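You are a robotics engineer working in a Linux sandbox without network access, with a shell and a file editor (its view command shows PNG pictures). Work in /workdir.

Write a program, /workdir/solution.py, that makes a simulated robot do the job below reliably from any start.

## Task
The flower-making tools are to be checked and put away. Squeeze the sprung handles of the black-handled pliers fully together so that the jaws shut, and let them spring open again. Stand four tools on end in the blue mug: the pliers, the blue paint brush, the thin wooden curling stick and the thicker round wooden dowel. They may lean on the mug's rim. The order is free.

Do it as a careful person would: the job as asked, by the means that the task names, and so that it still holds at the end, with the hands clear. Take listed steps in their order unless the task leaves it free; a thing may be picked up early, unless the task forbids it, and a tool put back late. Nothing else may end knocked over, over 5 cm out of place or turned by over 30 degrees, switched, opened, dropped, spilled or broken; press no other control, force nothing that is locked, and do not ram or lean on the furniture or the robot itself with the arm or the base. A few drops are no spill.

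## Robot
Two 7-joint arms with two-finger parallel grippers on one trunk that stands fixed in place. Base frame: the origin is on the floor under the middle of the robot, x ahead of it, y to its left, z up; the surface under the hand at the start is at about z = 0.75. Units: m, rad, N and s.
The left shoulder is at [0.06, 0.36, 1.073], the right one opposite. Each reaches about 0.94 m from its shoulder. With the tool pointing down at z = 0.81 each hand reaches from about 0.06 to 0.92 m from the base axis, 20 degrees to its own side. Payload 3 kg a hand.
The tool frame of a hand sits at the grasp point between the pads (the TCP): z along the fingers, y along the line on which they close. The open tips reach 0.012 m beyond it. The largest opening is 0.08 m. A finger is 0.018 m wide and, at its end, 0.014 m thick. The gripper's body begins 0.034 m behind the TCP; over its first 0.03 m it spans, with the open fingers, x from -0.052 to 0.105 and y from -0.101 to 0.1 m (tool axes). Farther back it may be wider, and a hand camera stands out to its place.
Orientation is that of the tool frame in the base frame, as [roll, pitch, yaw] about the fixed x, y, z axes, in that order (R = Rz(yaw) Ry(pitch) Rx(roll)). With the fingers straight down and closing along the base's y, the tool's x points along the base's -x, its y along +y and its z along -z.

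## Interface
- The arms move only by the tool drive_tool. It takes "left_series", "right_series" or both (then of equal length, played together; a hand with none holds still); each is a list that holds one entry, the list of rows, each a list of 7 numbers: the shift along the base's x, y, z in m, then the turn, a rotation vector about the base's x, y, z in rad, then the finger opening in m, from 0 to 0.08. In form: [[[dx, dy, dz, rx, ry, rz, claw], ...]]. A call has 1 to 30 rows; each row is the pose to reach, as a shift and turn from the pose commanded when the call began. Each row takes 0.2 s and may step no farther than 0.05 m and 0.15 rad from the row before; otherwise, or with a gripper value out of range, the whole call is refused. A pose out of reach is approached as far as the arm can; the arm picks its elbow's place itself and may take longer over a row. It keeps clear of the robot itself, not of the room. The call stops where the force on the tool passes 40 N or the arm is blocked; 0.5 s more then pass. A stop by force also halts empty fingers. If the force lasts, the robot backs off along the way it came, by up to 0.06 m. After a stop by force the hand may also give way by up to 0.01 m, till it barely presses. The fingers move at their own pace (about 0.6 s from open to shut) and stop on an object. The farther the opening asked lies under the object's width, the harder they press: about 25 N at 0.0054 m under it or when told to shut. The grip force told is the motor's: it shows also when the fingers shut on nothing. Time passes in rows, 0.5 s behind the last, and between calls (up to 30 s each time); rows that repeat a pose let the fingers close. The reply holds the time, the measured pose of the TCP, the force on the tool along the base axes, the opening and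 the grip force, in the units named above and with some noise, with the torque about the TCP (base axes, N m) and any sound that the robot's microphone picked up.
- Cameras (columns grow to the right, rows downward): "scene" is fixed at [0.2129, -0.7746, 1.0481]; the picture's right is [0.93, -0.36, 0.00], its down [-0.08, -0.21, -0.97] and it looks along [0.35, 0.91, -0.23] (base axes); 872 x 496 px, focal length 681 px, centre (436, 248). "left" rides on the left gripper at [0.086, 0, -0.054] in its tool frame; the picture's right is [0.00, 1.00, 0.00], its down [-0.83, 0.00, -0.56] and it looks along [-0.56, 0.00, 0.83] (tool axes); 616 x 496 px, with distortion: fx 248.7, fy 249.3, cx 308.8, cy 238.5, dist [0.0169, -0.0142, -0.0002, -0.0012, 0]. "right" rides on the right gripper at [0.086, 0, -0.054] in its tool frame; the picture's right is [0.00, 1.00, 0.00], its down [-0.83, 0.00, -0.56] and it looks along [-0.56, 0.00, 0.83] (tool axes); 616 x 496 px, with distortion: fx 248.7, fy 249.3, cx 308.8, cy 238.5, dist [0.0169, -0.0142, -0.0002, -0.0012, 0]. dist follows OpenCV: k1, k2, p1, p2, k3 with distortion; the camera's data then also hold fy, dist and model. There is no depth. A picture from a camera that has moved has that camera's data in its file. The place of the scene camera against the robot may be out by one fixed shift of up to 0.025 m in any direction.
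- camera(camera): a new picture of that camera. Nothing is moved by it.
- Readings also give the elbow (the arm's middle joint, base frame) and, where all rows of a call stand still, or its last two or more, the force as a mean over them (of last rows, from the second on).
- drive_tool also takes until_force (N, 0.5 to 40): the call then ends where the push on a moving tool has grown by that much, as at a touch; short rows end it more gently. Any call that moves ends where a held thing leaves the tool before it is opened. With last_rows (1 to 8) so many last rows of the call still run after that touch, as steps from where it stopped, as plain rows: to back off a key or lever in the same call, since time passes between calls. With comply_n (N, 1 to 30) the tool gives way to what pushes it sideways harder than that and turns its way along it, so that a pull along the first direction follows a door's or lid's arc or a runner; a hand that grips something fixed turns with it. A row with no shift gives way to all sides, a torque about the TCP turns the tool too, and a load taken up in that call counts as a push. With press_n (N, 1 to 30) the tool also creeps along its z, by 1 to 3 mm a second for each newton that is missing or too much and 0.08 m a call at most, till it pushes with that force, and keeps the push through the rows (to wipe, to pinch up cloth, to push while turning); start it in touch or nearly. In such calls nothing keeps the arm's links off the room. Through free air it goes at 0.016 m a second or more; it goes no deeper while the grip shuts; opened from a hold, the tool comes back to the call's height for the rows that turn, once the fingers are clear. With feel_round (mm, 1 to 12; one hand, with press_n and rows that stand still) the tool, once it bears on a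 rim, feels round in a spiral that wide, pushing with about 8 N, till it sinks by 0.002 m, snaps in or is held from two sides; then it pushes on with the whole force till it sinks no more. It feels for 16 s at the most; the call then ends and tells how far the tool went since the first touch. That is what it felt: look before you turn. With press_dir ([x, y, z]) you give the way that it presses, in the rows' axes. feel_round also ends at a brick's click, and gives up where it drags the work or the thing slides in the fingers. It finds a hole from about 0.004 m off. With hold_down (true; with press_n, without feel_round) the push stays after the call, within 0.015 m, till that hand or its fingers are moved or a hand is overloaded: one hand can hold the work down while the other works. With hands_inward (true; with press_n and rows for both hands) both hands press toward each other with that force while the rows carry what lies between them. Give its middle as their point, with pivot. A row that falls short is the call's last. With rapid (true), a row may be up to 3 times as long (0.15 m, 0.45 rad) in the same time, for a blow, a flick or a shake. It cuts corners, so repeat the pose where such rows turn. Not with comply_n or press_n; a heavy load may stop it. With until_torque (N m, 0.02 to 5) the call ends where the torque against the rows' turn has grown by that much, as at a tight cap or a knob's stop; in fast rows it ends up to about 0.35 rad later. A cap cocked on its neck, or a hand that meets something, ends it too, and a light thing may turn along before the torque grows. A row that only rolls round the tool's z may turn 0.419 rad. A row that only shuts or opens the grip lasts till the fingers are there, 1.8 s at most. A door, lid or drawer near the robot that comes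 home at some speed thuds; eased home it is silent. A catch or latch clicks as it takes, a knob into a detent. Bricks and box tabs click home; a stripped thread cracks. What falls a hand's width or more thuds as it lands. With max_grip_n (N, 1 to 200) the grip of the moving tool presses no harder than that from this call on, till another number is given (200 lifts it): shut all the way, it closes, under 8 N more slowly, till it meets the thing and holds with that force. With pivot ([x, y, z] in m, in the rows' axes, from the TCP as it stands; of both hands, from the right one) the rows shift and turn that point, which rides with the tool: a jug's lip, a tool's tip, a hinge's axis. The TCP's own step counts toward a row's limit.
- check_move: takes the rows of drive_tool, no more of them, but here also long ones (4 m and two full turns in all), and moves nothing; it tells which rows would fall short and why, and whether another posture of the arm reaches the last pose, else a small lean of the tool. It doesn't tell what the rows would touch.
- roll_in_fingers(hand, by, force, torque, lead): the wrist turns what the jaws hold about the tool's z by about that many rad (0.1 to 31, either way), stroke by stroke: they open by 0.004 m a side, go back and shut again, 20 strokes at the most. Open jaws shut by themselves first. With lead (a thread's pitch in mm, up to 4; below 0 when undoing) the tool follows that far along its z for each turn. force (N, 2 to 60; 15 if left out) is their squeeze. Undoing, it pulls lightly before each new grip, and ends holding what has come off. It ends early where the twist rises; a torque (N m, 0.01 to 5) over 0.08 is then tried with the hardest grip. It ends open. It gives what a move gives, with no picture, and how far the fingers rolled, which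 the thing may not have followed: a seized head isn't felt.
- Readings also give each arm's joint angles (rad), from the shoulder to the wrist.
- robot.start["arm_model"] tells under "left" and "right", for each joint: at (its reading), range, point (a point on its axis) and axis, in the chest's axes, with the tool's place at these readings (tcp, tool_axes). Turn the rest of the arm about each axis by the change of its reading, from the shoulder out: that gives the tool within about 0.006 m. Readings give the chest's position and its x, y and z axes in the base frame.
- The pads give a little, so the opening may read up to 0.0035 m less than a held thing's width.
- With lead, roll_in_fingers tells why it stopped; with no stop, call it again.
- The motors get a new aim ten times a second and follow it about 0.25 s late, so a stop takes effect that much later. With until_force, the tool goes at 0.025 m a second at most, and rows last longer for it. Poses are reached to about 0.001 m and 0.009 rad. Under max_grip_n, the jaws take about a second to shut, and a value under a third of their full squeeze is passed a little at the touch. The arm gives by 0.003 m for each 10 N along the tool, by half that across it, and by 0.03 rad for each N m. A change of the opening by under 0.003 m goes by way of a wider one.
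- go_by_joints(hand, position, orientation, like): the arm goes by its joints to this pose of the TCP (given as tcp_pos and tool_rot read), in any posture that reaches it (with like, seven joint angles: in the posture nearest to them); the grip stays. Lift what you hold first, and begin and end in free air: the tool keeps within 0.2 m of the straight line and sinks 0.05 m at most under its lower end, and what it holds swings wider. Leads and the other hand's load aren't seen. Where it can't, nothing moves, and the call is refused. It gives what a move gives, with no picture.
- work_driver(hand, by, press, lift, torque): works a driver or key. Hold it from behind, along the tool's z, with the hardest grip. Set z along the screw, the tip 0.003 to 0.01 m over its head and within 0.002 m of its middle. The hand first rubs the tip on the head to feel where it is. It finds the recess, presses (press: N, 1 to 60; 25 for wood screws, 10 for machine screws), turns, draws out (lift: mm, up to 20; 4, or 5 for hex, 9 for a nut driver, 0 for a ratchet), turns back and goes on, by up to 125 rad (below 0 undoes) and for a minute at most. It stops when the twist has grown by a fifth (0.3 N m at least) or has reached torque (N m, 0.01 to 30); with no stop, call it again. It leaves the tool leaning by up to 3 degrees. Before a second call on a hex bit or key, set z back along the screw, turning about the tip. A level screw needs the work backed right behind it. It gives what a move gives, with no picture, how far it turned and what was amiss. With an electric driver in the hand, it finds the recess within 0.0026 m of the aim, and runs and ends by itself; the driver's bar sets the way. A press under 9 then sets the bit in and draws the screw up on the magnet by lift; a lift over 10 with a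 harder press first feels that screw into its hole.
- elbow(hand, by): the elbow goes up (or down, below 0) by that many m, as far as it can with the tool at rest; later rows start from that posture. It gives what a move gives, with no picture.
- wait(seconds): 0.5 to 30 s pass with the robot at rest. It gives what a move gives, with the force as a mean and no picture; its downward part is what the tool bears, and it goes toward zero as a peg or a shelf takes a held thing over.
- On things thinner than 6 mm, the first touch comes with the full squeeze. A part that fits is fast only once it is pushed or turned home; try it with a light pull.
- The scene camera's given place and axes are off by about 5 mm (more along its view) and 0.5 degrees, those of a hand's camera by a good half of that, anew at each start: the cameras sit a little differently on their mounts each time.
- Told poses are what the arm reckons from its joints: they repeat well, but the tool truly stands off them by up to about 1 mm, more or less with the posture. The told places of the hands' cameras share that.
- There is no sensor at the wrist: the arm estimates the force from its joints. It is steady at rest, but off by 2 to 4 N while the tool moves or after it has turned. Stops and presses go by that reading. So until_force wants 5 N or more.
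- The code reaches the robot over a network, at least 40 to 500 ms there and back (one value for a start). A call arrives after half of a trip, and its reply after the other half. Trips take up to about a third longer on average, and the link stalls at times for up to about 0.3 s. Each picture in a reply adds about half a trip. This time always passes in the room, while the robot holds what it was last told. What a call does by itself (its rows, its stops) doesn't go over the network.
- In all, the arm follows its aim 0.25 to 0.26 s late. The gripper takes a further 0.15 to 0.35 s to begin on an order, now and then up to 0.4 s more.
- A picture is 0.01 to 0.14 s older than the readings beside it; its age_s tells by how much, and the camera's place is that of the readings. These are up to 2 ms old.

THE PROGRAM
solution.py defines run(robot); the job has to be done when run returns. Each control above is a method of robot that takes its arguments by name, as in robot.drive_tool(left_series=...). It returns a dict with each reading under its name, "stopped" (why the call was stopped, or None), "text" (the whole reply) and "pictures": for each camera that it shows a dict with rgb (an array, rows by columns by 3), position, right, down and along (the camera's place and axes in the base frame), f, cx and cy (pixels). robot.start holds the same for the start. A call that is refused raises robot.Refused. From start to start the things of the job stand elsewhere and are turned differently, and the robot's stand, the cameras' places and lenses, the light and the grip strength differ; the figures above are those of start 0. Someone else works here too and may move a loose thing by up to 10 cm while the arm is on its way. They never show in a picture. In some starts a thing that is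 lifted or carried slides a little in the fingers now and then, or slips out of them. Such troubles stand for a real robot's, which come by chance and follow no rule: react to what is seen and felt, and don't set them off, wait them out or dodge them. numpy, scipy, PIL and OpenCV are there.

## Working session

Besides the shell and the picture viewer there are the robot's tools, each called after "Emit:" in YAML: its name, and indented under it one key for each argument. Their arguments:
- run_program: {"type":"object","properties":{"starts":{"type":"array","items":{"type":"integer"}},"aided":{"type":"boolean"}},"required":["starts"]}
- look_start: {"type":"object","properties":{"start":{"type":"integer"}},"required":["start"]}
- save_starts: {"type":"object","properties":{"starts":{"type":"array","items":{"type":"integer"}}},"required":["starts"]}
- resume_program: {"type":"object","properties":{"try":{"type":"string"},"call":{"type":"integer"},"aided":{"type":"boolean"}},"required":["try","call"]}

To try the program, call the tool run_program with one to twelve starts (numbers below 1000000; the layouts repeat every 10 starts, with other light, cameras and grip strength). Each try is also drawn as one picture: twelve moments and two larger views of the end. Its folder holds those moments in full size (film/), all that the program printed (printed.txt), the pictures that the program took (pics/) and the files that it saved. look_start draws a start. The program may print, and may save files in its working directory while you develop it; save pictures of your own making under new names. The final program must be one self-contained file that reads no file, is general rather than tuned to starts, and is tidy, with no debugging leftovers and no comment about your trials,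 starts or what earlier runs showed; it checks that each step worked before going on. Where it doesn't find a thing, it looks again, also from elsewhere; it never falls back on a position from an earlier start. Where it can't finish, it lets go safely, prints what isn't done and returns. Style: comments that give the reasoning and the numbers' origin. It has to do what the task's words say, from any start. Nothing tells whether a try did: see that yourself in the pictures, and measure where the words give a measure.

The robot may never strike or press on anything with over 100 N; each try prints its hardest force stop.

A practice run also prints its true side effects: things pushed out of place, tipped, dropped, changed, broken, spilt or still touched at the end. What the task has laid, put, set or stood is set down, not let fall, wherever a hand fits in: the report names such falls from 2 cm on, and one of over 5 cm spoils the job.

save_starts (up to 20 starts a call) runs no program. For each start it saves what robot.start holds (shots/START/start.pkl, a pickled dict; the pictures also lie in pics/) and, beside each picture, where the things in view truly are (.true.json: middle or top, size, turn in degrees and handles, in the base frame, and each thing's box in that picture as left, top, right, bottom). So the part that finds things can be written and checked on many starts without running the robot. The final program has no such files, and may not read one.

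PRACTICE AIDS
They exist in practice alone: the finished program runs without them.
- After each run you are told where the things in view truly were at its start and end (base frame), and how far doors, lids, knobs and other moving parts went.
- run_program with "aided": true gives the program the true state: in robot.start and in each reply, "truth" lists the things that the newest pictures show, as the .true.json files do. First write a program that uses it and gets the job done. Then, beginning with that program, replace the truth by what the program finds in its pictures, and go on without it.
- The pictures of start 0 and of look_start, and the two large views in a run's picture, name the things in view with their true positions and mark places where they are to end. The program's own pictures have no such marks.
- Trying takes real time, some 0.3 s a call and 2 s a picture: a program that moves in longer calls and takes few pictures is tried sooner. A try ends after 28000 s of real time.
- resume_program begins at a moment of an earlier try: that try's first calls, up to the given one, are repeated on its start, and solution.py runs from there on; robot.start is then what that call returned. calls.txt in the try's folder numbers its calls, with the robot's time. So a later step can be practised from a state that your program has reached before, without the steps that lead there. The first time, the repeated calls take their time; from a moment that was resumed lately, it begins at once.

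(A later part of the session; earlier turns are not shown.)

```bash
cd /workdir && ls && cat build.sh && wc -l src/*.py && cat src/a_head.py src/b_view.py src/c_tools.py
```

```text
build.sh
calib.pkl
calib.py
exp1.py
mont.py
off.py
pics
runs
shots
solution.py
src
start0
summ.py
vis.py
#!/bin/bash
cd /workdir
if [ "$1" = final ]; then cat src/[a-y]_*.py > solution.py; else cat src/[a-z]_*.py > solution.py; fi
python3 -c "import ast;ast.parse(open('solution.py').read())" && wc -l solution.py
   96 src/a_head.py
  166 src/b_view.py
  105 src/c_tools.py
  161 src/d_mug.py
   79 src/e_hold.py
  164 src/f_arm.py
  136 src/g_plan.py
  240 src/h_job.py
   45 src/z_debug.py
 1192 total
"""Check the pliers and stand the four flower-making tools in the blue mug.

Both hand cameras sweep the table. That gives the places of the tools and the mug, and a map of
heights that the hands keep clear of. Each tool is then gripped near its upper end, measured in
the hand, turned upright and lowered to a free spot of the mug's floor. A tool that no hand can
take straight to the mug is first laid down where one can.

A hand's pose is [x, y, z, yaw, pitch, roll]. With all angles zero the fingers point down and the
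camera is on the robot's side; a positive pitch swings the fingers toward the camera's side.
Units are m, rad and N. Sizes and colours of things are measured in rectified camera pictures.
"""
import contextlib
import functools
import itertools
from dataclasses import dataclass, replace

import cv2
import numpy as np
from scipy import ndimage
from scipy.spatial.transform import Rotation

DEG = np.pi / 180
TABLE = 0.75                    # as given; the last millimetres are felt for at each grip
UP = np.array([0, 0, 1.0, 0, 0, 0])
BREAK = np.full((1, 3), np.nan)       # parts the strokes of an outline

RIM = TABLE + 0.095             # the mug's rim, floor and radii
MUG_FLOOR = TABLE + 0.007
MUG_INNER, MUG_OUTER, MUG_HANDLE = 0.0355, 0.039, 0.077

CELL = 0.002                    # about one pixel of the sweep's pictures
VOXEL = 0.01                    # the grain of the map of obstacles
MAP_LOW, MAP_HIGH = np.array([0.26, -0.9]), np.array([1.06, 0.9])     # all that a hand reaches


class Trouble(Exception):
    """A step did not work; the text tells what was seen or felt."""


def heading(angle):
    """Unit vectors in the table's plane."""
    return np.stack([np.cos(angle), np.sin(angle)], -1)


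def wrap(angle):
    return (angle + np.pi) % (2 * np.pi) - np.pi


def ramp(value, zero, one):
    """A soft threshold that runs from 0 at `zero` to 1 at `one`."""
    return np.clip((value - zero) / (one - zero), 0, 1)


def lattice(*axes):
    """All combinations of the axes' values, one to a row."""
    return np.stack(np.meshgrid(*axes, indexing="ij"), -1).reshape(-1, len(axes))


def at_height(xy, z):
    xy = np.asarray(xy)
    return np.concatenate([xy, np.broadcast_to(z, xy.shape[:-1])[..., None]], -1)


def pick(image, pixels, outside=np.nan):
    """Bilinear samples of an image at any array of (column, row)."""
    flat = np.asarray(pixels, np.float32).reshape(-1, 2)
    block = np.pad(flat, ((0, -len(flat) % 1024), (0, 0))).reshape(-1, 1024, 2)
    values = cv2.remap(image, block, None, cv2.INTER_LINEAR, borderValue=(outside,) * 4)
    values = values.reshape(-1, *image.shape[2:])[:len(flat)]
    return values.reshape(pixels.shape[:-1] + image.shape[2:])


def disc(radius, cell):
    return cv2.getStructuringElement(cv2.MORPH_ELLIPSE, (2 * round(radius / cell) + 1,) * 2)


def climb(score, start, steps, rounds=4):
    """Maximise a vectorised score on ever finer lattices; gives the best point and its score."""
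    offsets = lattice(*[np.arange(-2, 3) * step for step in steps])
    for level in range(rounds):
        trials = start + offsets / 2 ** level
        scores = score(trials)
        start = trials[np.argmax(scores)]
    return start, float(scores.max())


def rotation(pose):
    """The tool frame's orientation at a pose, or at rows of poses."""
    return Rotation.from_euler("ZXY", pose[..., [3, 5, 4]] + [0, 0, np.pi])


def placed(pose, points):
    """Points of the tool frame in the base frame."""
    return pose[:3] + np.asarray(points) @ rotation(pose).as_matrix().T


# ---------------------------------------------------------------------------------- pictures

class View:
    """A hand camera's picture, with its colours taken relative to the table's.

    The three channels are log green ("light"), log red/green ("red") and log blue/green ("blue").
    With the table's own values taken off, exposure and colour cast drop out.
    """

    def __init__(self, picture, pose, gap, mount_error):
        self.picture, self.pose, self.gap = picture, pose.copy(), gap
        self.axes = np.column_stack([picture[name] for name in ("right", "down", "along")])
        self.origin = picture["position"] + self.axes @ mount_error
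        self.smooth = cv2.GaussianBlur(picture["rgb"].astype(np.float32), (0, 0), 0.6)
        red, green, blue = cv2.split(np.log(self.smooth + 4))
        self.colours = cv2.merge([green, red - green, blue - green])
        hand = self.own_hand()
        yellow = (green - blue > 0.3) & (red > green - 0.05) & (green > np.log(60)) & ~hand
        self.colours -= np.median(self.colours[yellow if yellow.any() else ~hand], axis=0)
        self.scenery = np.where(hand[..., None], np.nan, self.colours).astype(np.float32)

    def project(self, points):
        """Pixels of base-frame points; those behind or far beside the lens land off the picture."""
        local = (points - self.origin) @ self.axes
        depth = np.maximum(local[..., 2], 1e-3)
        x, y = local[..., 0] / depth, local[..., 1] / depth
        k1, k2, p1, p2, k3 = self.picture["dist"]
        xc, yc = np.clip(x, -2, 2), np.clip(y, -2, 2)
        r2 = np.minimum(xc * xc + yc * yc, 3.5)       # farther out the polynomial folds back
        radial = 1 + r2 * (k1 + r2 * (k2 + r2 * k3))
        u = x * radial + 2 * p1 * xc * yc + p2 * (r2 + 2 * xc * xc)
        v = y * radial + 2 * p2 * xc * yc + p1 * (r2 + 2 * yc * yc)
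        return np.stack([self.picture["cx"] + self.picture["f"] * u,
                         self.picture["cy"] + self.picture["fy"] * v], -1)

    def own_hand(self):
        """Mask of the two fingers (pad and shank) and the gripper's body."""
        half = self.gap / 2
        boxes = [((-0.022, 0.022), (-0.11, -0.05, 0, 0.05, 0.11), (-0.05, -0.035))]
        for side in (-1, 1):
            boxes.append(((-0.010, 0.010), side * (half + np.r_[-0.001, 0.016]), (-0.010, 0.013)))
            boxes.append(((-0.012, 0.012), side * (half + np.r_[0.005, 0.028]), (-0.036, -0.008)))
        mask = np.zeros(self.picture["rgb"].shape[:2], np.uint8)
        for box in boxes:
            corners = self.project(placed(self.pose, lattice(*box))).astype(np.int32)
            cv2.fillConvexPoly(mask, cv2.convexHull(corners), 1)
        return cv2.dilate(mask, np.ones((5, 5), np.uint8)) > 0

    def sample(self, points):
        """Colours seen toward base-frame points; NaN where the hand or the frame hides them."""
        return pick(self.scenery, self.project(points))

    def edges(self):
        """Products of the colour slopes (xx, xy, yy), scaled to a trace of 1 on any clear edge."""
        red, green, blue = cv2.split(self.smooth)
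        mixed = cv2.merge([green, 3 * (red - green), 2 * (green - blue)])    # hues vary the less
        dx, dy = (cv2.Sobel(mixed, -1, *order, scale=1 / 8) for order in ((1, 0), (0, 1)))
        tensor = cv2.GaussianBlur(np.stack([dx * dx, dx * dy, dy * dy], -1).sum(2), (0, 0), 1.0)
        trace = tensor[..., 0] + tensor[..., 2]
        grain = 1 + 2 * np.median(trace)
        return tensor / (cv2.dilate(trace, np.ones((5, 5), np.uint8)) + grain)[..., None]

    def outline_score(self, outlines):
        """Pixels of each outline that follow an edge, less a charge for those that don't.

        Outlines are runs of base-frame points; a NaN point parts one stroke from the next.
        """
        pixels = np.nan_to_num(self.project(outlines), nan=-1e4).astype(np.float32)
        u, v = np.moveaxis(np.diff(pixels, axis=-2), -1, 0)
        middles = (pixels[..., 1:, :] + pixels[..., :-1, :]) / 2
        xx, xy, yy = np.moveaxis(pick(self.edges, middles), -1, 0)
        length = np.hypot(u, v) + 1e-3
        lengthwise = (xx * u * u + 2 * xy * u * v + yy * v * v) / length ** 2
        return np.nansum(length * (np.clip(xx + yy - 4 * lengthwise, 0, 1) - 0.3), -1)


def find_mount_error(pictures):
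    """How far a hand camera sits from its told place, in its own axes, from its wide-open pads.

    The brightest value of each pixel over several pictures leaves only the black pads dark. The
    corner of each pad's top and inner edge then shows where the camera is: a camera in its told
    place has these corners at x = -0.04 and 0.04, y = 0.031, z = 0.1056.
    """
    def edge(profile):
        level = (np.median(profile[:6]) + np.median(profile[-8:])) / 2
        i = max(1, np.argmax(profile > level))
        return i - (profile[i] - level) / max(profile[i] - profile[i - 1], 1e-3)

    first = pictures[0]
    lens = np.array([[first["f"], 0, first["cx"]], [0, first["fy"], first["cy"]], [0, 0, 1]])
    bright = np.max([cv2.GaussianBlur(p["rgb"].max(2).astype(np.float32), (0, 0), 0.8)
                     for p in pictures], 0)
    coarse = cv2.blur(bright, (31, 51))               # a pad's size in the picture
    corners = []
    for side in (-1, 1):
        u, v, _ = (lens @ [side * 0.475, 0.41, 1]).astype(int)       # toward the pad's middle
        du, dv = cv2.minMaxLoc(coarse[v - 35:v + 35, u - 40:u + 40])[2]
        u, v = u + du - 40, v + dv - 35
        inward = u - 8 * side
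        corners.append([u - side * edge(bright[v - 25:v + 5, u:u - 45 * side:-side].min(0)),
                        v - edge(bright[v:v - 55:-1, inward - 3:inward + 4].mean(1))])
    rays = cv2.undistortPoints(np.array(corners, float)[:, None], lens,
                               np.array(first["dist"], float))[:, 0]
    seen = np.r_[rays.mean(0), 1] * 0.08 / (rays[1, 0] - rays[0, 0])
    error = np.array([0, 0.031, 0.1056]) - seen
    credible = np.all(np.abs(error) < [0.012, 0.012, 0.025])     # four times the stated scatter
    return error if credible else np.zeros(3)


class Grid:
    """Square cells over a part of the table; rows run along x and columns along y."""

    def __init__(self, low, high, cell):
        self.low, self.cell = np.asarray(low), cell
        self.xy = np.stack(np.meshgrid(*[np.arange(a, b, cell) for a, b in zip(low, high)],
                                       indexing="ij"), -1)

    def read(self, image, xy, outside=0.0):
        return pick(image, ((xy - self.low) / self.cell)[..., ::-1], outside)


def woody(colours):
    """True for the table and bare wood, lit or shaded."""
    light, red, blue = np.moveaxis(colours, -1, 0)
    return (light > -0.9) & (np.abs(red) < 0.11) & (np.abs(blue) < 0.27)


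def blueness(colours):
    """Blue minus red is 0 on the table, 0.5 on grey and 0.9 or more on the mug's glaze."""
    return ramp(colours[..., 2] - colours[..., 1], 0.6, 0.95)


def greyness(colours):
    return ramp(np.abs(colours[..., 2] - colours[..., 1] - 0.5), 0.25, 0.12)


class TableTop:
    """What lies flat on the table, seen from straight above and pieced together from views."""

    def __init__(self, views, grid):
        self.grid = grid
        total = np.zeros(grid.xy.shape[:2] + (3,), np.float32)
        weight = np.zeros(grid.xy.shape[:2], np.float32)
        points = at_height(grid.xy, TABLE + 0.004)        # the height of a lying tool's axis
        for view in views:
            colours = view.sample(points)
            # Patches wider than any tool are other things, or tall ones that hide the table.
            wide = cv2.morphologyEx((~woody(colours)).astype(np.uint8), cv2.MORPH_OPEN,
                                    disc(0.015, grid.cell))
            usable = (cv2.dilate(wide, disc(0.003, grid.cell)) == 0) & np.isfinite(colours[..., 0])
            share = usable / np.sum((points - view.origin) ** 2, -1) ** 4      # near is sharp
            total += np.nan_to_num(colours) * share[..., None]
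            weight += share
        colours = total / np.where(weight > 0, weight, np.nan)[..., None]
        light, red, blue = np.moveaxis(np.nan_to_num(colours), -1, 0)
        self.bare = ndimage.binary_erosion(woody(colours)).astype(np.float32)
        # In the "tan" mix of the two hues shadows cancel, and the rods' wood stands out from the
        # table's. Blurring each cue by a quarter of its thing's width puts a peak on the middle.
        cues = {"tan": (self.bare * (blue + 2.5 * red) / 0.08, 0.0013),
                "blue": (ramp(blue - red, 0.3, 1.5) * ramp(blue, 0.3, 0.6), 0.0015),
                "black": (ramp(light, -0.3, -1.3) * ramp(blue, 0, 0.2), 0.002),
                "steel": (ramp(blue, 0.05, 0.3), 0.003)}
        self.cues = {name: cv2.GaussianBlur(cue, (0, 0), blur / grid.cell)
                     for name, (cue, blur) in cues.items()}


# ------------------------------------------------------------------------ the tools, lying flat

@dataclass(frozen=True)
class Grip:
    at: float               # where along the tool
    opening: float          # of the fingers on the way down
    gaps: tuple             # the range that the fingers read when they hold it there


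@dataclass(frozen=True, eq=False)
class Tool:
    """A kind of tool. Its own x runs from its middle to its foot, the end that goes down."""
    name: str
    length: float
    width: float
    grips: tuple            # the first is the usual one
    marks: tuple            # (cue, points, reach of the flanks, weight): the lines that it shows
    enough: float           # the score of these marks lies well over this, and clutter's under it


def line(start, end, count):
    return np.column_stack([np.linspace(start, end, count), np.zeros(count)])


def both_sides(x, y):
    return np.column_stack([np.tile(x, 2), np.r_[y, np.negative(y)]])


# The middle lines of the pliers' handles, sprung open and squeezed shut.
HANDLE_X = np.array([-0.0595, -0.0515, -0.0415, -0.0315, -0.0215, -0.0115])
HANDLES_OPEN = both_sides(HANDLE_X, [0.025, 0.0265, 0.026, 0.023, 0.019, 0.013])
HANDLES_SHUT = both_sides(HANDLE_X, [0.0153, 0.0175, 0.0183, 0.017, 0.0145, 0.0105])

# A negative weight marks where the line must have ended: longer things are not the tool.
PLIERS = Tool("pliers", 0.127, 0.062,
              (Grip(-0.044, 0.08, (0.036, 0.052)), Grip(0.018, 0.036, (0.008, 0.024))),
              (("black", HANDLES_OPEN, 0.012, 0.8), ("steel", line(0.004, 0.026, 4), 0.018, 0.2)),
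              0.52)
BRUSH = Tool("paint brush", 0.145, 0.008,                 # it stands with its bristles up
             tuple(Grip(at, 0.024, (0.003, 0.011)) for at in (-0.038, 0, 0.035)),
             (("blue", line(-0.037, 0.069, 14), 0.011, 0.8),
              ("steel", line(-0.058, -0.046, 3), 0.008, 0.2),
              ("blue", np.r_[line(-0.056, -0.046, 2), line(0.078, 0.088, 2)], 0.011, -0.5)), 0.4)
ROD = Tool("wooden stick or dowel", 0.167, 0.01,          # alike but for 3 mm of thickness
           tuple(Grip(at, 0.024, (0.003, 0.012)) for at in (-0.047, -0.062, -0.025, 0)),
           (("tan", line(-0.08, 0.08, 21), 0.008, 1.0),
            ("tan", np.r_[line(-0.098, -0.088, 2), line(0.088, 0.098, 2)], 0.008, -0.3)), 0.53)
# The short and wide go in first: the hand then stays above them when it brings the long ones.
TOOLS = [PLIERS, BRUSH, ROD, ROD]


def on_table(place, points):
    """Where a lying tool's own points are; `place` is its middle and heading, or rows of them."""
    place = np.asarray(place)[..., None, :]
    return (place[..., :2] + points[:, :1] * heading(place[..., 2])
            + points[:, 1:] * heading(place[..., 2] + np.pi / 2))


def mark_score(table, marks, places):
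    """How much each mark stands out from both its flanks, as a weighted mean from about 0 to 1."""
    def read(image, points, aside):
        return table.grid.read(image, on_table(places, points + [0, aside]))

    score = 0
    for cue, points, flank, weight in marks:
        left, middle, right = (read(table.cues[cue], points, y) for y in (-flank, 0, flank))
        ridge = np.tanh(1.5 * (middle - np.maximum(left, right)))
        score += weight * (ridge if weight > 0 else np.maximum(ridge, 0)).mean(-1)
    # Most of a tool has table on both sides; the fringe of an edge or another thing has not.
    _, points, flank, _ = marks[0]
    alone = (read(table.bare, points, -flank) * read(table.bare, points, flank)).mean(-1)
    return score * ramp(alone, 0.2, 0.55)


def find_lying(table, tool, most=1):
    """Up to `most` (place, score) of such tools on the table, the best first."""
    grid, cue = table.grid, table.cues[tool.marks[0][0]]
    stride = max(1, round(0.004 / grid.cell))             # half a tool's thickness
    thin = cv2.morphologyEx(cue, cv2.MORPH_TOPHAT, disc(0.013, grid.cell))
    cells = grid.xy[::stride, ::stride][thin[::stride, ::stride] > 0.45].astype(np.float32)
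    if not len(cells):
        return []
    angles = np.arange(0, 360, 3) * DEG
    scores = np.array([mark_score(table, tool.marks, at_height(cells, angle)) for angle in angles])
    starts, scores = at_height(cells, angles[scores.argmax(0)]), scores.max(0)
    finds = []
    for _ in range(most + 2):
        start = starts[scores.argmax()]
        place, score = max((climb(lambda places: mark_score(table, tool.marks, places),
                                  start + [0, 0, turn], (0.003, 0.003, 2 * DEG))
                            for turn in (0, np.pi)), key=lambda find: find[1])
        if score > tool.enough and all(away_from(tool, other, place[:2]) > 0.006
                                       for other, _ in finds):
            finds.append((place, score))
        scores[away_from(tool, start, cells) < 0.008] = -1
    return sorted(finds, key=lambda find: -find[1])[:most]


def away_from(tool, place, xy):
    """Distance of points from a lying tool's middle line."""
    offset = xy - place[:2]
    along = np.clip(offset @ heading(place[2]), -tool.length / 2, tool.length / 2)
    return np.linalg.norm(offset - along[..., None] * heading(place[2]), axis=-1)
```

```bash
cd /workdir && cat src/d_mug.py src/e_hold.py src/f_arm.py
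```

```text
# ------------------------------------------------------------------------ the mug and obstacles

def seen_mean(values, axis=-1):
    """The mean of what isn't hidden, or 0."""
    return np.nansum(values, axis) / np.maximum(np.isfinite(values).sum(axis), 1)


def mug_likeness(views, centres):
    """From 0 to 1: a grey opening at the rim's height over a blue wall that faces the camera."""
    looks = []
    for view in views:
        toward = view.origin[:2] - centres
        facing = np.arctan2(toward[:, 1], toward[:, 0])[:, None]
        angles, heights = lattice(np.linspace(-0.9, 0.9, 4), RIM - np.r_[0.012, 0.04]).T
        wall = at_height(centres[:, None] + MUG_OUTER * heading(facing + angles), heights)
        opening = at_height(centres[:, None] + 0.029 * heading(np.arange(12) * 30 * DEG), RIM)
        wall, opening = view.sample(wall), view.sample(opening)
        shown = np.minimum(np.isfinite(wall).mean((1, 2)), np.isfinite(opening).mean((1, 2))) > 0.45
        # From within 20 degrees of straight above, the glossy wall only mirrors the table.
        shown &= np.linalg.norm(toward, axis=1) - MUG_OUTER > 0.36 * (view.origin[2] - RIM)
        looks.append(np.where(shown, seen_mean(blueness(wall)) * seen_mean(greyness(opening)),
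                              np.nan))
    looks = np.array(looks)
    return np.nansum(looks, 0) / np.maximum(np.isfinite(looks).sum(0), min(len(views), 2))


def fit_mug(views, centre, within):
    """The mug's axis from its outline: the rim's two edges, the wall's sides and its foot."""
    def outline(view):
        toward = view.origin[:2] - centre
        facing = np.arctan2(toward[1], toward[0])
        side = np.arccos(min(1, MUG_OUTER / np.linalg.norm(toward)))
        ring, down = np.linspace(0, 2 * np.pi, 61), np.linspace(RIM, TABLE + 0.002, 16)
        strokes = [(MUG_OUTER - 0.0005, ring, RIM - 0.001), (MUG_INNER, ring, RIM - 0.001)]
        if side > 0.5:
            strokes.append((MUG_OUTER, facing + side * np.clip(np.arange(-24, 25) / 9, -1, 1),
                            np.r_[down, np.full(17, down[-1]), down[::-1]]))
        return np.vstack([np.r_[at_height(radius * heading(angles), heights), BREAK]
                          for radius, angles, heights in strokes])

    outlines = [outline(view) for view in views]

    def score(centres):
        return sum(view.outline_score(at_height(centres, 0)[:, None] + points)
                   for view, points in zip(views, outlines))

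    centres = Grid(centre - within, centre + within, 0.001).xy.reshape(-1, 2)
    return climb(score, centres[np.argmax(score(centres))], (0.0004, 0.0004), 1)


def find_mug(views, low, high):
    """The mug's axis and its handle's heading within a rectangle, or None."""
    centres = Grid(low, high, 0.006).xy.reshape(-1, 2)
    likeness = mug_likeness(views, centres)
    if likeness.max() < 0.5:
        return None
    centre = centres[likeness.argmax()]
    centre = centres[(likeness > 0.9 * likeness.max())
                     & (np.linalg.norm(centres - centre, axis=1) < 0.02)].mean(0)
    views = sorted(views, key=lambda view: np.linalg.norm(view.origin[:2] - centre))[:5]
    centre, _ = fit_mug(views, centre, 0.02)
    angles = np.arange(36) * 10 * DEG
    loop = [at_height(centre + radius * heading(angles), TABLE + z)
            for radius, z in ((0.055, 0.08), (0.066, 0.072), (0.071, 0.055))]
    blue = seen_mean(np.array([blueness(view.sample(p)) for view in views for p in loop]), 0)
    return np.r_[centre, angles[blue.argmax()]]


def height_map(rows, front):
    """Heights over the table in VOXEL cells, by stereo along rows of views, behind its `front`.

    Laid onto the table's plane, two views that are a step `base` apart at a height H differ by a
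    shift d along y wherever something is H d / (base + d) high.
    """
    grid = Grid([front + 0.015, MAP_LOW[1] - 0.4], MAP_HIGH + 0.3, CELL)    # tops show farther out
    matcher = cv2.StereoSGBM_create(-4, 64, 5, P1=400, P2=2400, disp12MaxDiff=1,
                                    uniquenessRatio=12, speckleWindowSize=60, speckleRange=1)
    shape = np.r_[np.round((MAP_HIGH - MAP_LOW) / VOXEL).astype(int), 24]
    corner = np.r_[MAP_LOW, TABLE]
    votes, hits = np.zeros(shape), np.zeros(shape, bool)
    for views in rows:
        flat = [view.sample(at_height(grid.xy, TABLE)) for view in views]
        images = [np.clip(128 + np.nan_to_num(f) * [50, 100, 70], 0, 255).astype(np.uint8)
                  for f in flat]
        for i in range(len(views) - 1):
            eye, base = views[i].origin, views[i + 1].origin[1] - views[i].origin[1]
            shift = np.maximum(matcher.compute(images[i], images[i + 1]), 0) / 16 * CELL
            shown = [ndimage.binary_erosion(np.isfinite(f[..., 0]), iterations=5)
                     for f in flat[i:i + 2]]
            partner = grid.xy - shift[..., None] * [0, 1]
            good = shown[0] & (grid.read(shown[1].astype(np.float32), partner) > 0.99)
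            ground = at_height(grid.xy[good], TABLE)
            points = ground + (eye - ground) * (shift / (base + shift))[good][:, None]
            filled = np.histogramdd(points, shape, list(zip(corner, corner + shape * VOXEL)))[0] > 5
            votes += ndimage.maximum_filter(filled, 3)
            hits |= filled
    solid = hits & (votes >= 2)                       # false matches rarely agree between pairs
    solid[..., :2] = False                            # the first two layers hold the table's noise
    top = (solid * np.arange(1, shape[2] + 1)).max(2)
    layers = ndimage.maximum_filter(solid, (5, 5, 1)).sum(2)
    return np.where(4 * layers >= top, top * VOXEL, 0)      # nor do they reach down to the table


class Room:
    """What the hands have to keep clear of."""

    def __init__(self, rows, table, mug):
        self.table, self.mug, self.filled = table, mug, False
        self.front = table.grid.xy[np.argmax(table.bare.mean(1) > 0.5), 0, 0]
        cells = Grid(MAP_LOW + VOXEL / 2, MAP_HIGH, VOXEL).xy
        heights = height_map(rows, self.front)
        # The mug is kept as a shape of its own, since it may be moved.
        heights[self.from_mug(at_height(cells, RIM - 0.04)) < 0.035] = 0
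        # Stereo misses things' far sides, so their heights spread over table that was never seen.
        hidden = table.grid.read(table.bare, cells) < 0.5
        spread = cv2.dilate(heights, disc(0.03, VOXEL))
        heights = np.maximum(heights, 0.7 * spread * hidden)
        air = (np.arange(40) + 0.5) * VOXEL > heights[..., None]
        self.distances = (ndimage.distance_transform_edt(air) - 0.5) * VOXEL

    def from_mug(self, points):
        over = points[..., 2] - RIM
        handle = self.mug[:2] + (MUG_HANDLE - 0.018) * heading(self.mug[2])
        axis, loop = (np.linalg.norm(points[..., :2] - xy, axis=-1) for xy in (self.mug[:2], handle))
        return np.minimum(np.hypot(*np.maximum([axis - MUG_OUTER, over], 0)),
                          np.hypot(*np.maximum([loop - 0.018, over + 0.01], 0)))

    def from_contents(self, points):
        """Tools in the mug may lean out 0.03 past its rim, or stand 0.08 over it."""
        if not self.filled:
            return np.full(points.shape[:-1], np.inf)
        over, axis = points[..., 2] - RIM, np.linalg.norm(points[..., :2] - self.mug[:2], axis=-1)
        beside = axis - MUG_INNER - 0.03 * ramp(over, 0, 0.045)
        return np.hypot(*np.maximum([beside, over - 0.08], 0))

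    def from_things(self, points):
        index = (points - np.r_[MAP_LOW, TABLE]) / VOXEL - 0.5
        return ndimage.map_coordinates(self.distances, np.moveaxis(index, -1, 0), order=1,
                                       mode="nearest")


def free_spots(view, mug):
    """From a view into the mug: offsets from its axis, the one with the clearest way down first."""
    taken = greyness(view.colours) < 0.3
    taken |= view.colours[..., 0] < -1.9
    opening = np.zeros(taken.shape, np.uint8)
    rim = at_height(mug[:2] + 0.033 * heading(np.arange(36) * 10 * DEG), RIM)
    cv2.fillConvexPoly(opening, view.project(rim).astype(np.int32), 1)
    room = cv2.distanceTransform(1 - (taken & (opening > 0)).astype(np.uint8), cv2.DIST_L2, 5)
    room *= (view.origin[2] - RIM) / view.picture["f"]
    spots = Grid([-0.018] * 2, [0.019] * 2, 0.003).xy.reshape(-1, 2)
    spots = spots[np.linalg.norm(spots, axis=1) < 0.0185]
    gaps = np.min([pick(room, view.project(at_height(mug[:2] + spots, z)), 0)
                   for z in np.linspace(MUG_FLOOR, RIM, 4)], 0)
    chosen = []
    for spot in spots[np.argsort(0.2 * np.linalg.norm(spots, axis=1) - np.minimum(gaps, 0.012))]:
        if all(np.linalg.norm(spot - other) > 0.014 for other in chosen):
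            chosen.append(spot)
    return chosen


# --------------------------------------------------------------------------- a tool in the hand

PINCH = np.array([-0.006, 0, 0.009])      # where tilted pads that touch the table meet a tool


def stroke(x, y):
    """A smooth line through points given in mm, as (x, y, 0) in m at steps of about 4 mm."""
    xs = np.linspace(x[0], x[-1], int(abs(x[-1] - x[0]) / 4) + 2)
    return np.r_[at_height(np.c_[xs, np.interp(xs, x, y)], 0) / 1000, BREAK]


def round_outline(x, radius):
    """The sides of a turned shape, and the half of each end's edge that faces the camera."""
    arc = heading(np.linspace(0, np.pi, 6))
    ends = [np.r_[np.c_[np.full(6, x[i]), radius[i] * arc] / 1000, BREAK] for i in (0, -1)]
    return np.vstack([stroke(x, radius), stroke(x, np.negative(radius)), *ends, *ends])


def pliers_outline(bend):
    """Shut pliers; their jaws bend to one side or, turned over, to the other."""
    outer = np.array([[-61, -51, -41, -31, -21, -11, -1, 6, 19, 29, 39, 49, 63],
                      [18.5, 21.5, 22.6, 21.7, 18.7, 14.5, 9.5, 6, 7, 6.7, 5.8, 4.3, 1.9]])
    inner = np.array([[-59, -51, -41, -31, -21, -11, -3], [11.5, 13, 14.2, 13, 9.8, 5.2, 0.5]])
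    return np.vstack([stroke(x, side * y + bend * np.maximum(x - 21, 0))
                      for x, y in (outer, inner) for side in (-1, 1)])


OUTLINES = {PLIERS: [pliers_outline(0.1), pliers_outline(-0.1)],
            BRUSH: [round_outline([-72, -62, -38, 20, 72.5], [0.3, 2.8, 3.4, 3.8, 2.1])],
            ROD: [round_outline([-84.5, 84.5], [4.9, 4.9]),           # the dowel, and
                  round_outline([-82.5, 0, 82.5], [2.9, 2.8, 1.9]),   # the stick either way round
                  round_outline([-82.5, 0, 82.5], [1.9, 2.8, 2.9])]}


def in_hand(fit, points):
    """A held tool's own points (their z is toward the camera) in the tool frame.

    `fit` is where along it the pads are, its angle from the hand's x toward z, and its skew and
    offset toward y; or rows of these.
    """
    at, angle, skew, offset = np.moveaxis(fit[..., None, :], -1, 0)
    run = points[:, 0] - at
    return PINCH + np.stack([run * np.cos(angle) + points[:, 2] * np.sin(angle),
                             points[:, 1] + run * skew + offset,
                             run * np.sin(angle) - points[:, 2] * np.cos(angle)], -1)


@dataclass
class Hold:
    tool: Tool
    grip: Grip
    fit: np.ndarray

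    def axis(self):
        """Points from the tool's head to its foot, in the tool frame."""
        return in_hand(self.fit, at_height(line(-0.5, 0.5, 7) * self.tool.length, 0))

    def measure(self, view):
        """Follow the tool's sliding and swinging in the fingers; gives how well it shows."""
        def score(outline, fits):
            change = np.abs(fits - self.fit) @ [1000, 20 if self.tool is PLIERS else 80, 0, 0]        # in doubt, it hasn't moved
            return view.outline_score(placed(view.pose, in_hand(fits, outline))) - change

        skews = np.arange(-5, 6) * 0.02 if self.tool is PLIERS else np.arange(-2, 3) * 0.008
        fits = lattice(self.fit[0] + np.arange(-5, 3) * 0.005, np.arange(0, 120, 2.5) * DEG,
                       skews, np.arange(-2, 3) * 0.001)
        scores = [functools.partial(score, outline) for outline in OUTLINES[self.tool]]
        self.fit, shown = max((climb(score, start, (0.0015, 0.7 * DEG, 0.004, 0.0003), 2)
                               for score in scores for start in fits[np.argsort(score(fits))[-3:]]),
                              key=lambda found: found[1])
        return shown

    def upright(self, xy, foot_height, yaw, lean):
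        """The hand's pose for the tool's foot at a place, its head leaning away from the hand."""
        pose = np.array([0, 0, 0, yaw, self.fit[1] - np.pi / 2 + lean, 0])
        pose[:3] = np.r_[xy, foot_height] - placed(pose, self.axis()[-1])
        return pose


# -------------------------------------------------------------------------------------- an arm

CAMERA = np.array([0.094, 0, -0.066])      # the middle of its housing, in the tool frame
# Balls (x, y, z, radius) in the tool frame that cover the gripper's body, the block on its back,
# the camera on its stalk, and the wrist's last links.
HAND = np.array([(0, y, z, 0.031) for y in (-0.074, -0.037, 0, 0.037, 0.074)
                 for z in (-0.06, -0.085)]
                + [(-0.04, 0, -0.06, 0.022), (*CAMERA, 0.024), (0.06, 0, -0.085, 0.015),
                   (-0.045, -0.045, -0.13, 0.03), (0, 0, -0.13, 0.05), (0, 0, -0.17, 0.05),
                   (0, 0, -0.21, 0.06), (0, 0, -0.26, 0.055)])


def stepped(waypoints, step, turn):
    """Poses along the lines through waypoints, at most `step` and `turn` apart."""
    poses = []
    for a, b in zip(waypoints, waypoints[1:]):
        count = int(max(np.linalg.norm((b - a)[:3]) / step, np.linalg.norm((b - a)[3:]) / turn)) + 1
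        poses.extend(np.linspace(a, b, count + 1)[1:])
    return np.array(poses)


class Arm:
    def __init__(self, robot, side):
        self.robot, self.side = robot, side
        self.sign = 1 if side == "left" else -1
        self.shoulder = np.array([0.06, 0.36 * self.sign, 1.073])
        self.rest = np.array([0.45, 0.6 * self.sign, 1.08, 0, 0, 0])      # out of the other's way
        self.posture = robot.start[side + "_joint angles"]
        self.pose, self.opening, self.hold = np.zeros(6), 0.08, None
        self.mount_error = np.zeros(3)
        self.read(robot.start, 0)

    def read(self, reply, yaw_meant):
        """Take over the readings; the yaw keeps count of how far the wrist is wound."""
        frame = Rotation.from_euler("xyz", reply[self.side + "_tool_rot"])
        yaw, roll, pitch = (frame * Rotation.from_euler("y", -np.pi)).as_euler("ZXY")
        self.pose = np.r_[reply[self.side + "_tcp_pos"], yaw_meant + wrap(yaw - yaw_meant),
                          pitch, roll]
        self.gap = reply[self.side + "_finger_gap"]

    def series(self, poses):
        turns = (rotation(poses) * rotation(self.pose).inv()).as_rotvec()
        rows = np.c_[poses[:, :3] - self.pose[:3], turns, np.full(len(poses), self.opening)]
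        return {self.side + "_series": [rows.tolist()]}

    def go(self, *waypoints, step=0.035, feel=False):
        """Move through the waypoints. With `feel`, end at a light touch and tell if one came."""
        poses = stepped([self.pose, *waypoints], step, 0.11)
        options = {"until_force": 6} if feel else {}          # just over the reading's error
        for part in np.split(poses, range(24, len(poses), 24)):      # each turns by less than pi
            reply = self.robot.drive_tool(**self.series(part), **options)
            self.read(reply, part[-1, 3])
            if self.hold and self.gap < self.hold.grip.gaps[0]:
                self.hold = None
                raise Trouble("it slipped out of the fingers")
            if reply["stopped"]:
                if feel:
                    return True
                raise Trouble(reply["stopped"])
            miss = np.abs(self.pose - part[-1])
            if miss[:3].max() > 0.012 or miss[3:].max() > 0.08:
                raise Trouble(f"the {self.side} hand fell short of its aim")
        return False

    def can_go(self, waypoints):
        """Ask the robot itself, which knows its joints' limits and the other arm."""
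        poses = stepped([self.pose, *waypoints], 0.5, 0.6)[:30]
        try:
            return "short" not in self.robot.check_move(**self.series(poses))["text"]
        except self.robot.Refused:
            return False

    def fingers(self, opening):
        self.opening = opening
        self.read(self.robot.drive_tool(**self.series(self.pose[None])), self.pose[3])

    def picture(self):
        return self.robot.camera(camera=self.side)["pictures"][self.side]

    def look(self):
        return View(self.picture(), self.pose, self.gap, self.mount_error)

    def go_to_rest(self):
        """Rise and go back by the joints, which also undoes the elbow's drift."""
        if np.abs(self.pose - self.rest).max() < 0.03:
            return
        if self.pose[2] < self.rest[2] - 0.02:
            with contextlib.suppress(Trouble):            # a little short of the height will do
                self.go(self.pose + UP * (self.rest[2] - self.pose[2]))
        try:
            self.read(self.robot.go_by_joints(
                hand=self.side, position=self.rest[:3].tolist(), like=list(self.posture),
                orientation=rotation(self.rest).as_euler("xyz").tolist()), 0)
        except self.robot.Refused:
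            self.go(self.rest)

    def bearing(self, xy):
        return np.arctan2(xy[..., 1] - self.shoulder[1], xy[..., 0] - self.shoulder[0])

    def easiest_yaw(self, xy):
        """The yaw at which the last joint is in the middle of its range."""
        return self.bearing(xy) - self.sign * np.pi / 4

    def wrist(self, poses):
        """The forearm's end: by the arm's model 0.207 behind the TCP and 0.088 off its axis."""
        along = rotation(poses).apply([0, 0, 1])
        flange = poses[:, :3] - 0.207 * along
        back = at_height(-heading(self.bearing(flange)), 0)
        back -= along * np.sum(back * along, 1, keepdims=True)
        return flange + 0.088 * back / np.linalg.norm(back, axis=1, keepdims=True)

    def strain(self, poses):
        """0 at ease and 1 at a limit: the wrist 0.25 or 0.719 from the shoulder, or wound 2.86."""
        wrist = self.wrist(poses)
        reach = np.linalg.norm(wrist - self.shoulder, axis=1)
        wound = np.abs(poses[:, 3] - self.easiest_yaw(wrist))
        return np.max([0 * reach, (reach - 0.66) / 0.059, (0.38 - reach) / 0.13,
                       (wound - 2.1) / 0.76], 0)

    def clearance(self, room, poses, opening, mug=True):
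        """The least distance of fingers, hand and wrist from what stands on the table."""
        fingers = [(0, side * (opening / 2 + y), z, radius) for side in (-1, 1)
                   for y, z, radius in ((0.007, 0.002, 0.01), (0.015, -0.02, 0.014))]
        balls = np.r_[HAND, fingers]
        centres = poses[:, None, :3] + balls[:, :3] @ rotation(poses).inv().as_matrix()
        centres = np.concatenate([centres, self.wrist(poses)[:, None]], 1)
        radii = np.r_[balls[:, 3], 0.08]
        gaps = [room.from_things(centres) - radii]
        if mug:         # the room that its tools may take is better avoided, but mostly empty
            gaps += [room.from_mug(centres) - radii,
                     np.maximum(room.from_contents(centres) - radii, 0.006)]
        return np.min(gaps, (0, 2))

    def cost(self, room, poses, opening, mug=True):
        """How awkward poses are: 0 with reach and room to spare, infinite if impossible."""
        strain, clearance = self.strain(poses), self.clearance(room, poses, opening, mug)
        return np.where((strain < 1) & (clearance > 0.003),
                        strain ** 2 + 4 * ramp(clearance, 0.035, 0) ** 3, np.inf)

    def route(self, room, start, goal, hold=None):
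        """Waypoints up, across and down. The lowest clear way is best: a slip then falls least."""
        def drawn_in(pose):             # to the middle of the arm's reach, where it turns freely
            return np.r_[self.shoulder[:2] + 0.56 * heading(self.bearing(pose)), pose[2:]]

        routes = []
        for height, detour in itertools.product(TABLE + np.arange(0.07, 0.4, 0.04), (0, 1)):
            up, over = (pose + UP * max(0, height - pose[2]) for pose in (start, goal))
            across = [up, drawn_in(up), drawn_in(over), over] if detour else [up, over]
            poses = stepped([up, *across], 0.02, 0.12)
            clearance = self.clearance(room, poses, 0.08).min()
            if hold:
                tool = poses[:, None, :3] + hold.axis() @ rotation(poses).inv().as_matrix()
                beside = np.min([room.from_things(tool), room.from_mug(tool),
                                 room.from_contents(tool) + 0.03])
                clearance = min(clearance, beside - 0.01, tool[..., 2].min() - TABLE - 0.015)
            faults = 50 * max(0, 0.035 - clearance) + 2 * max(0, self.strain(poses).max() - 0.85)
            routes.append((faults + height + 0.1 * detour, [*across, goal]))
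        waypoints = min(routes, key=lambda route: route[0])[1]
        return [b for a, b in zip([start, *waypoints], waypoints) if b is goal or np.any(a != b)]

    def travel(self, room, goal):
        self.go(*self.route(room, self.pose, goal, self.hold))
```

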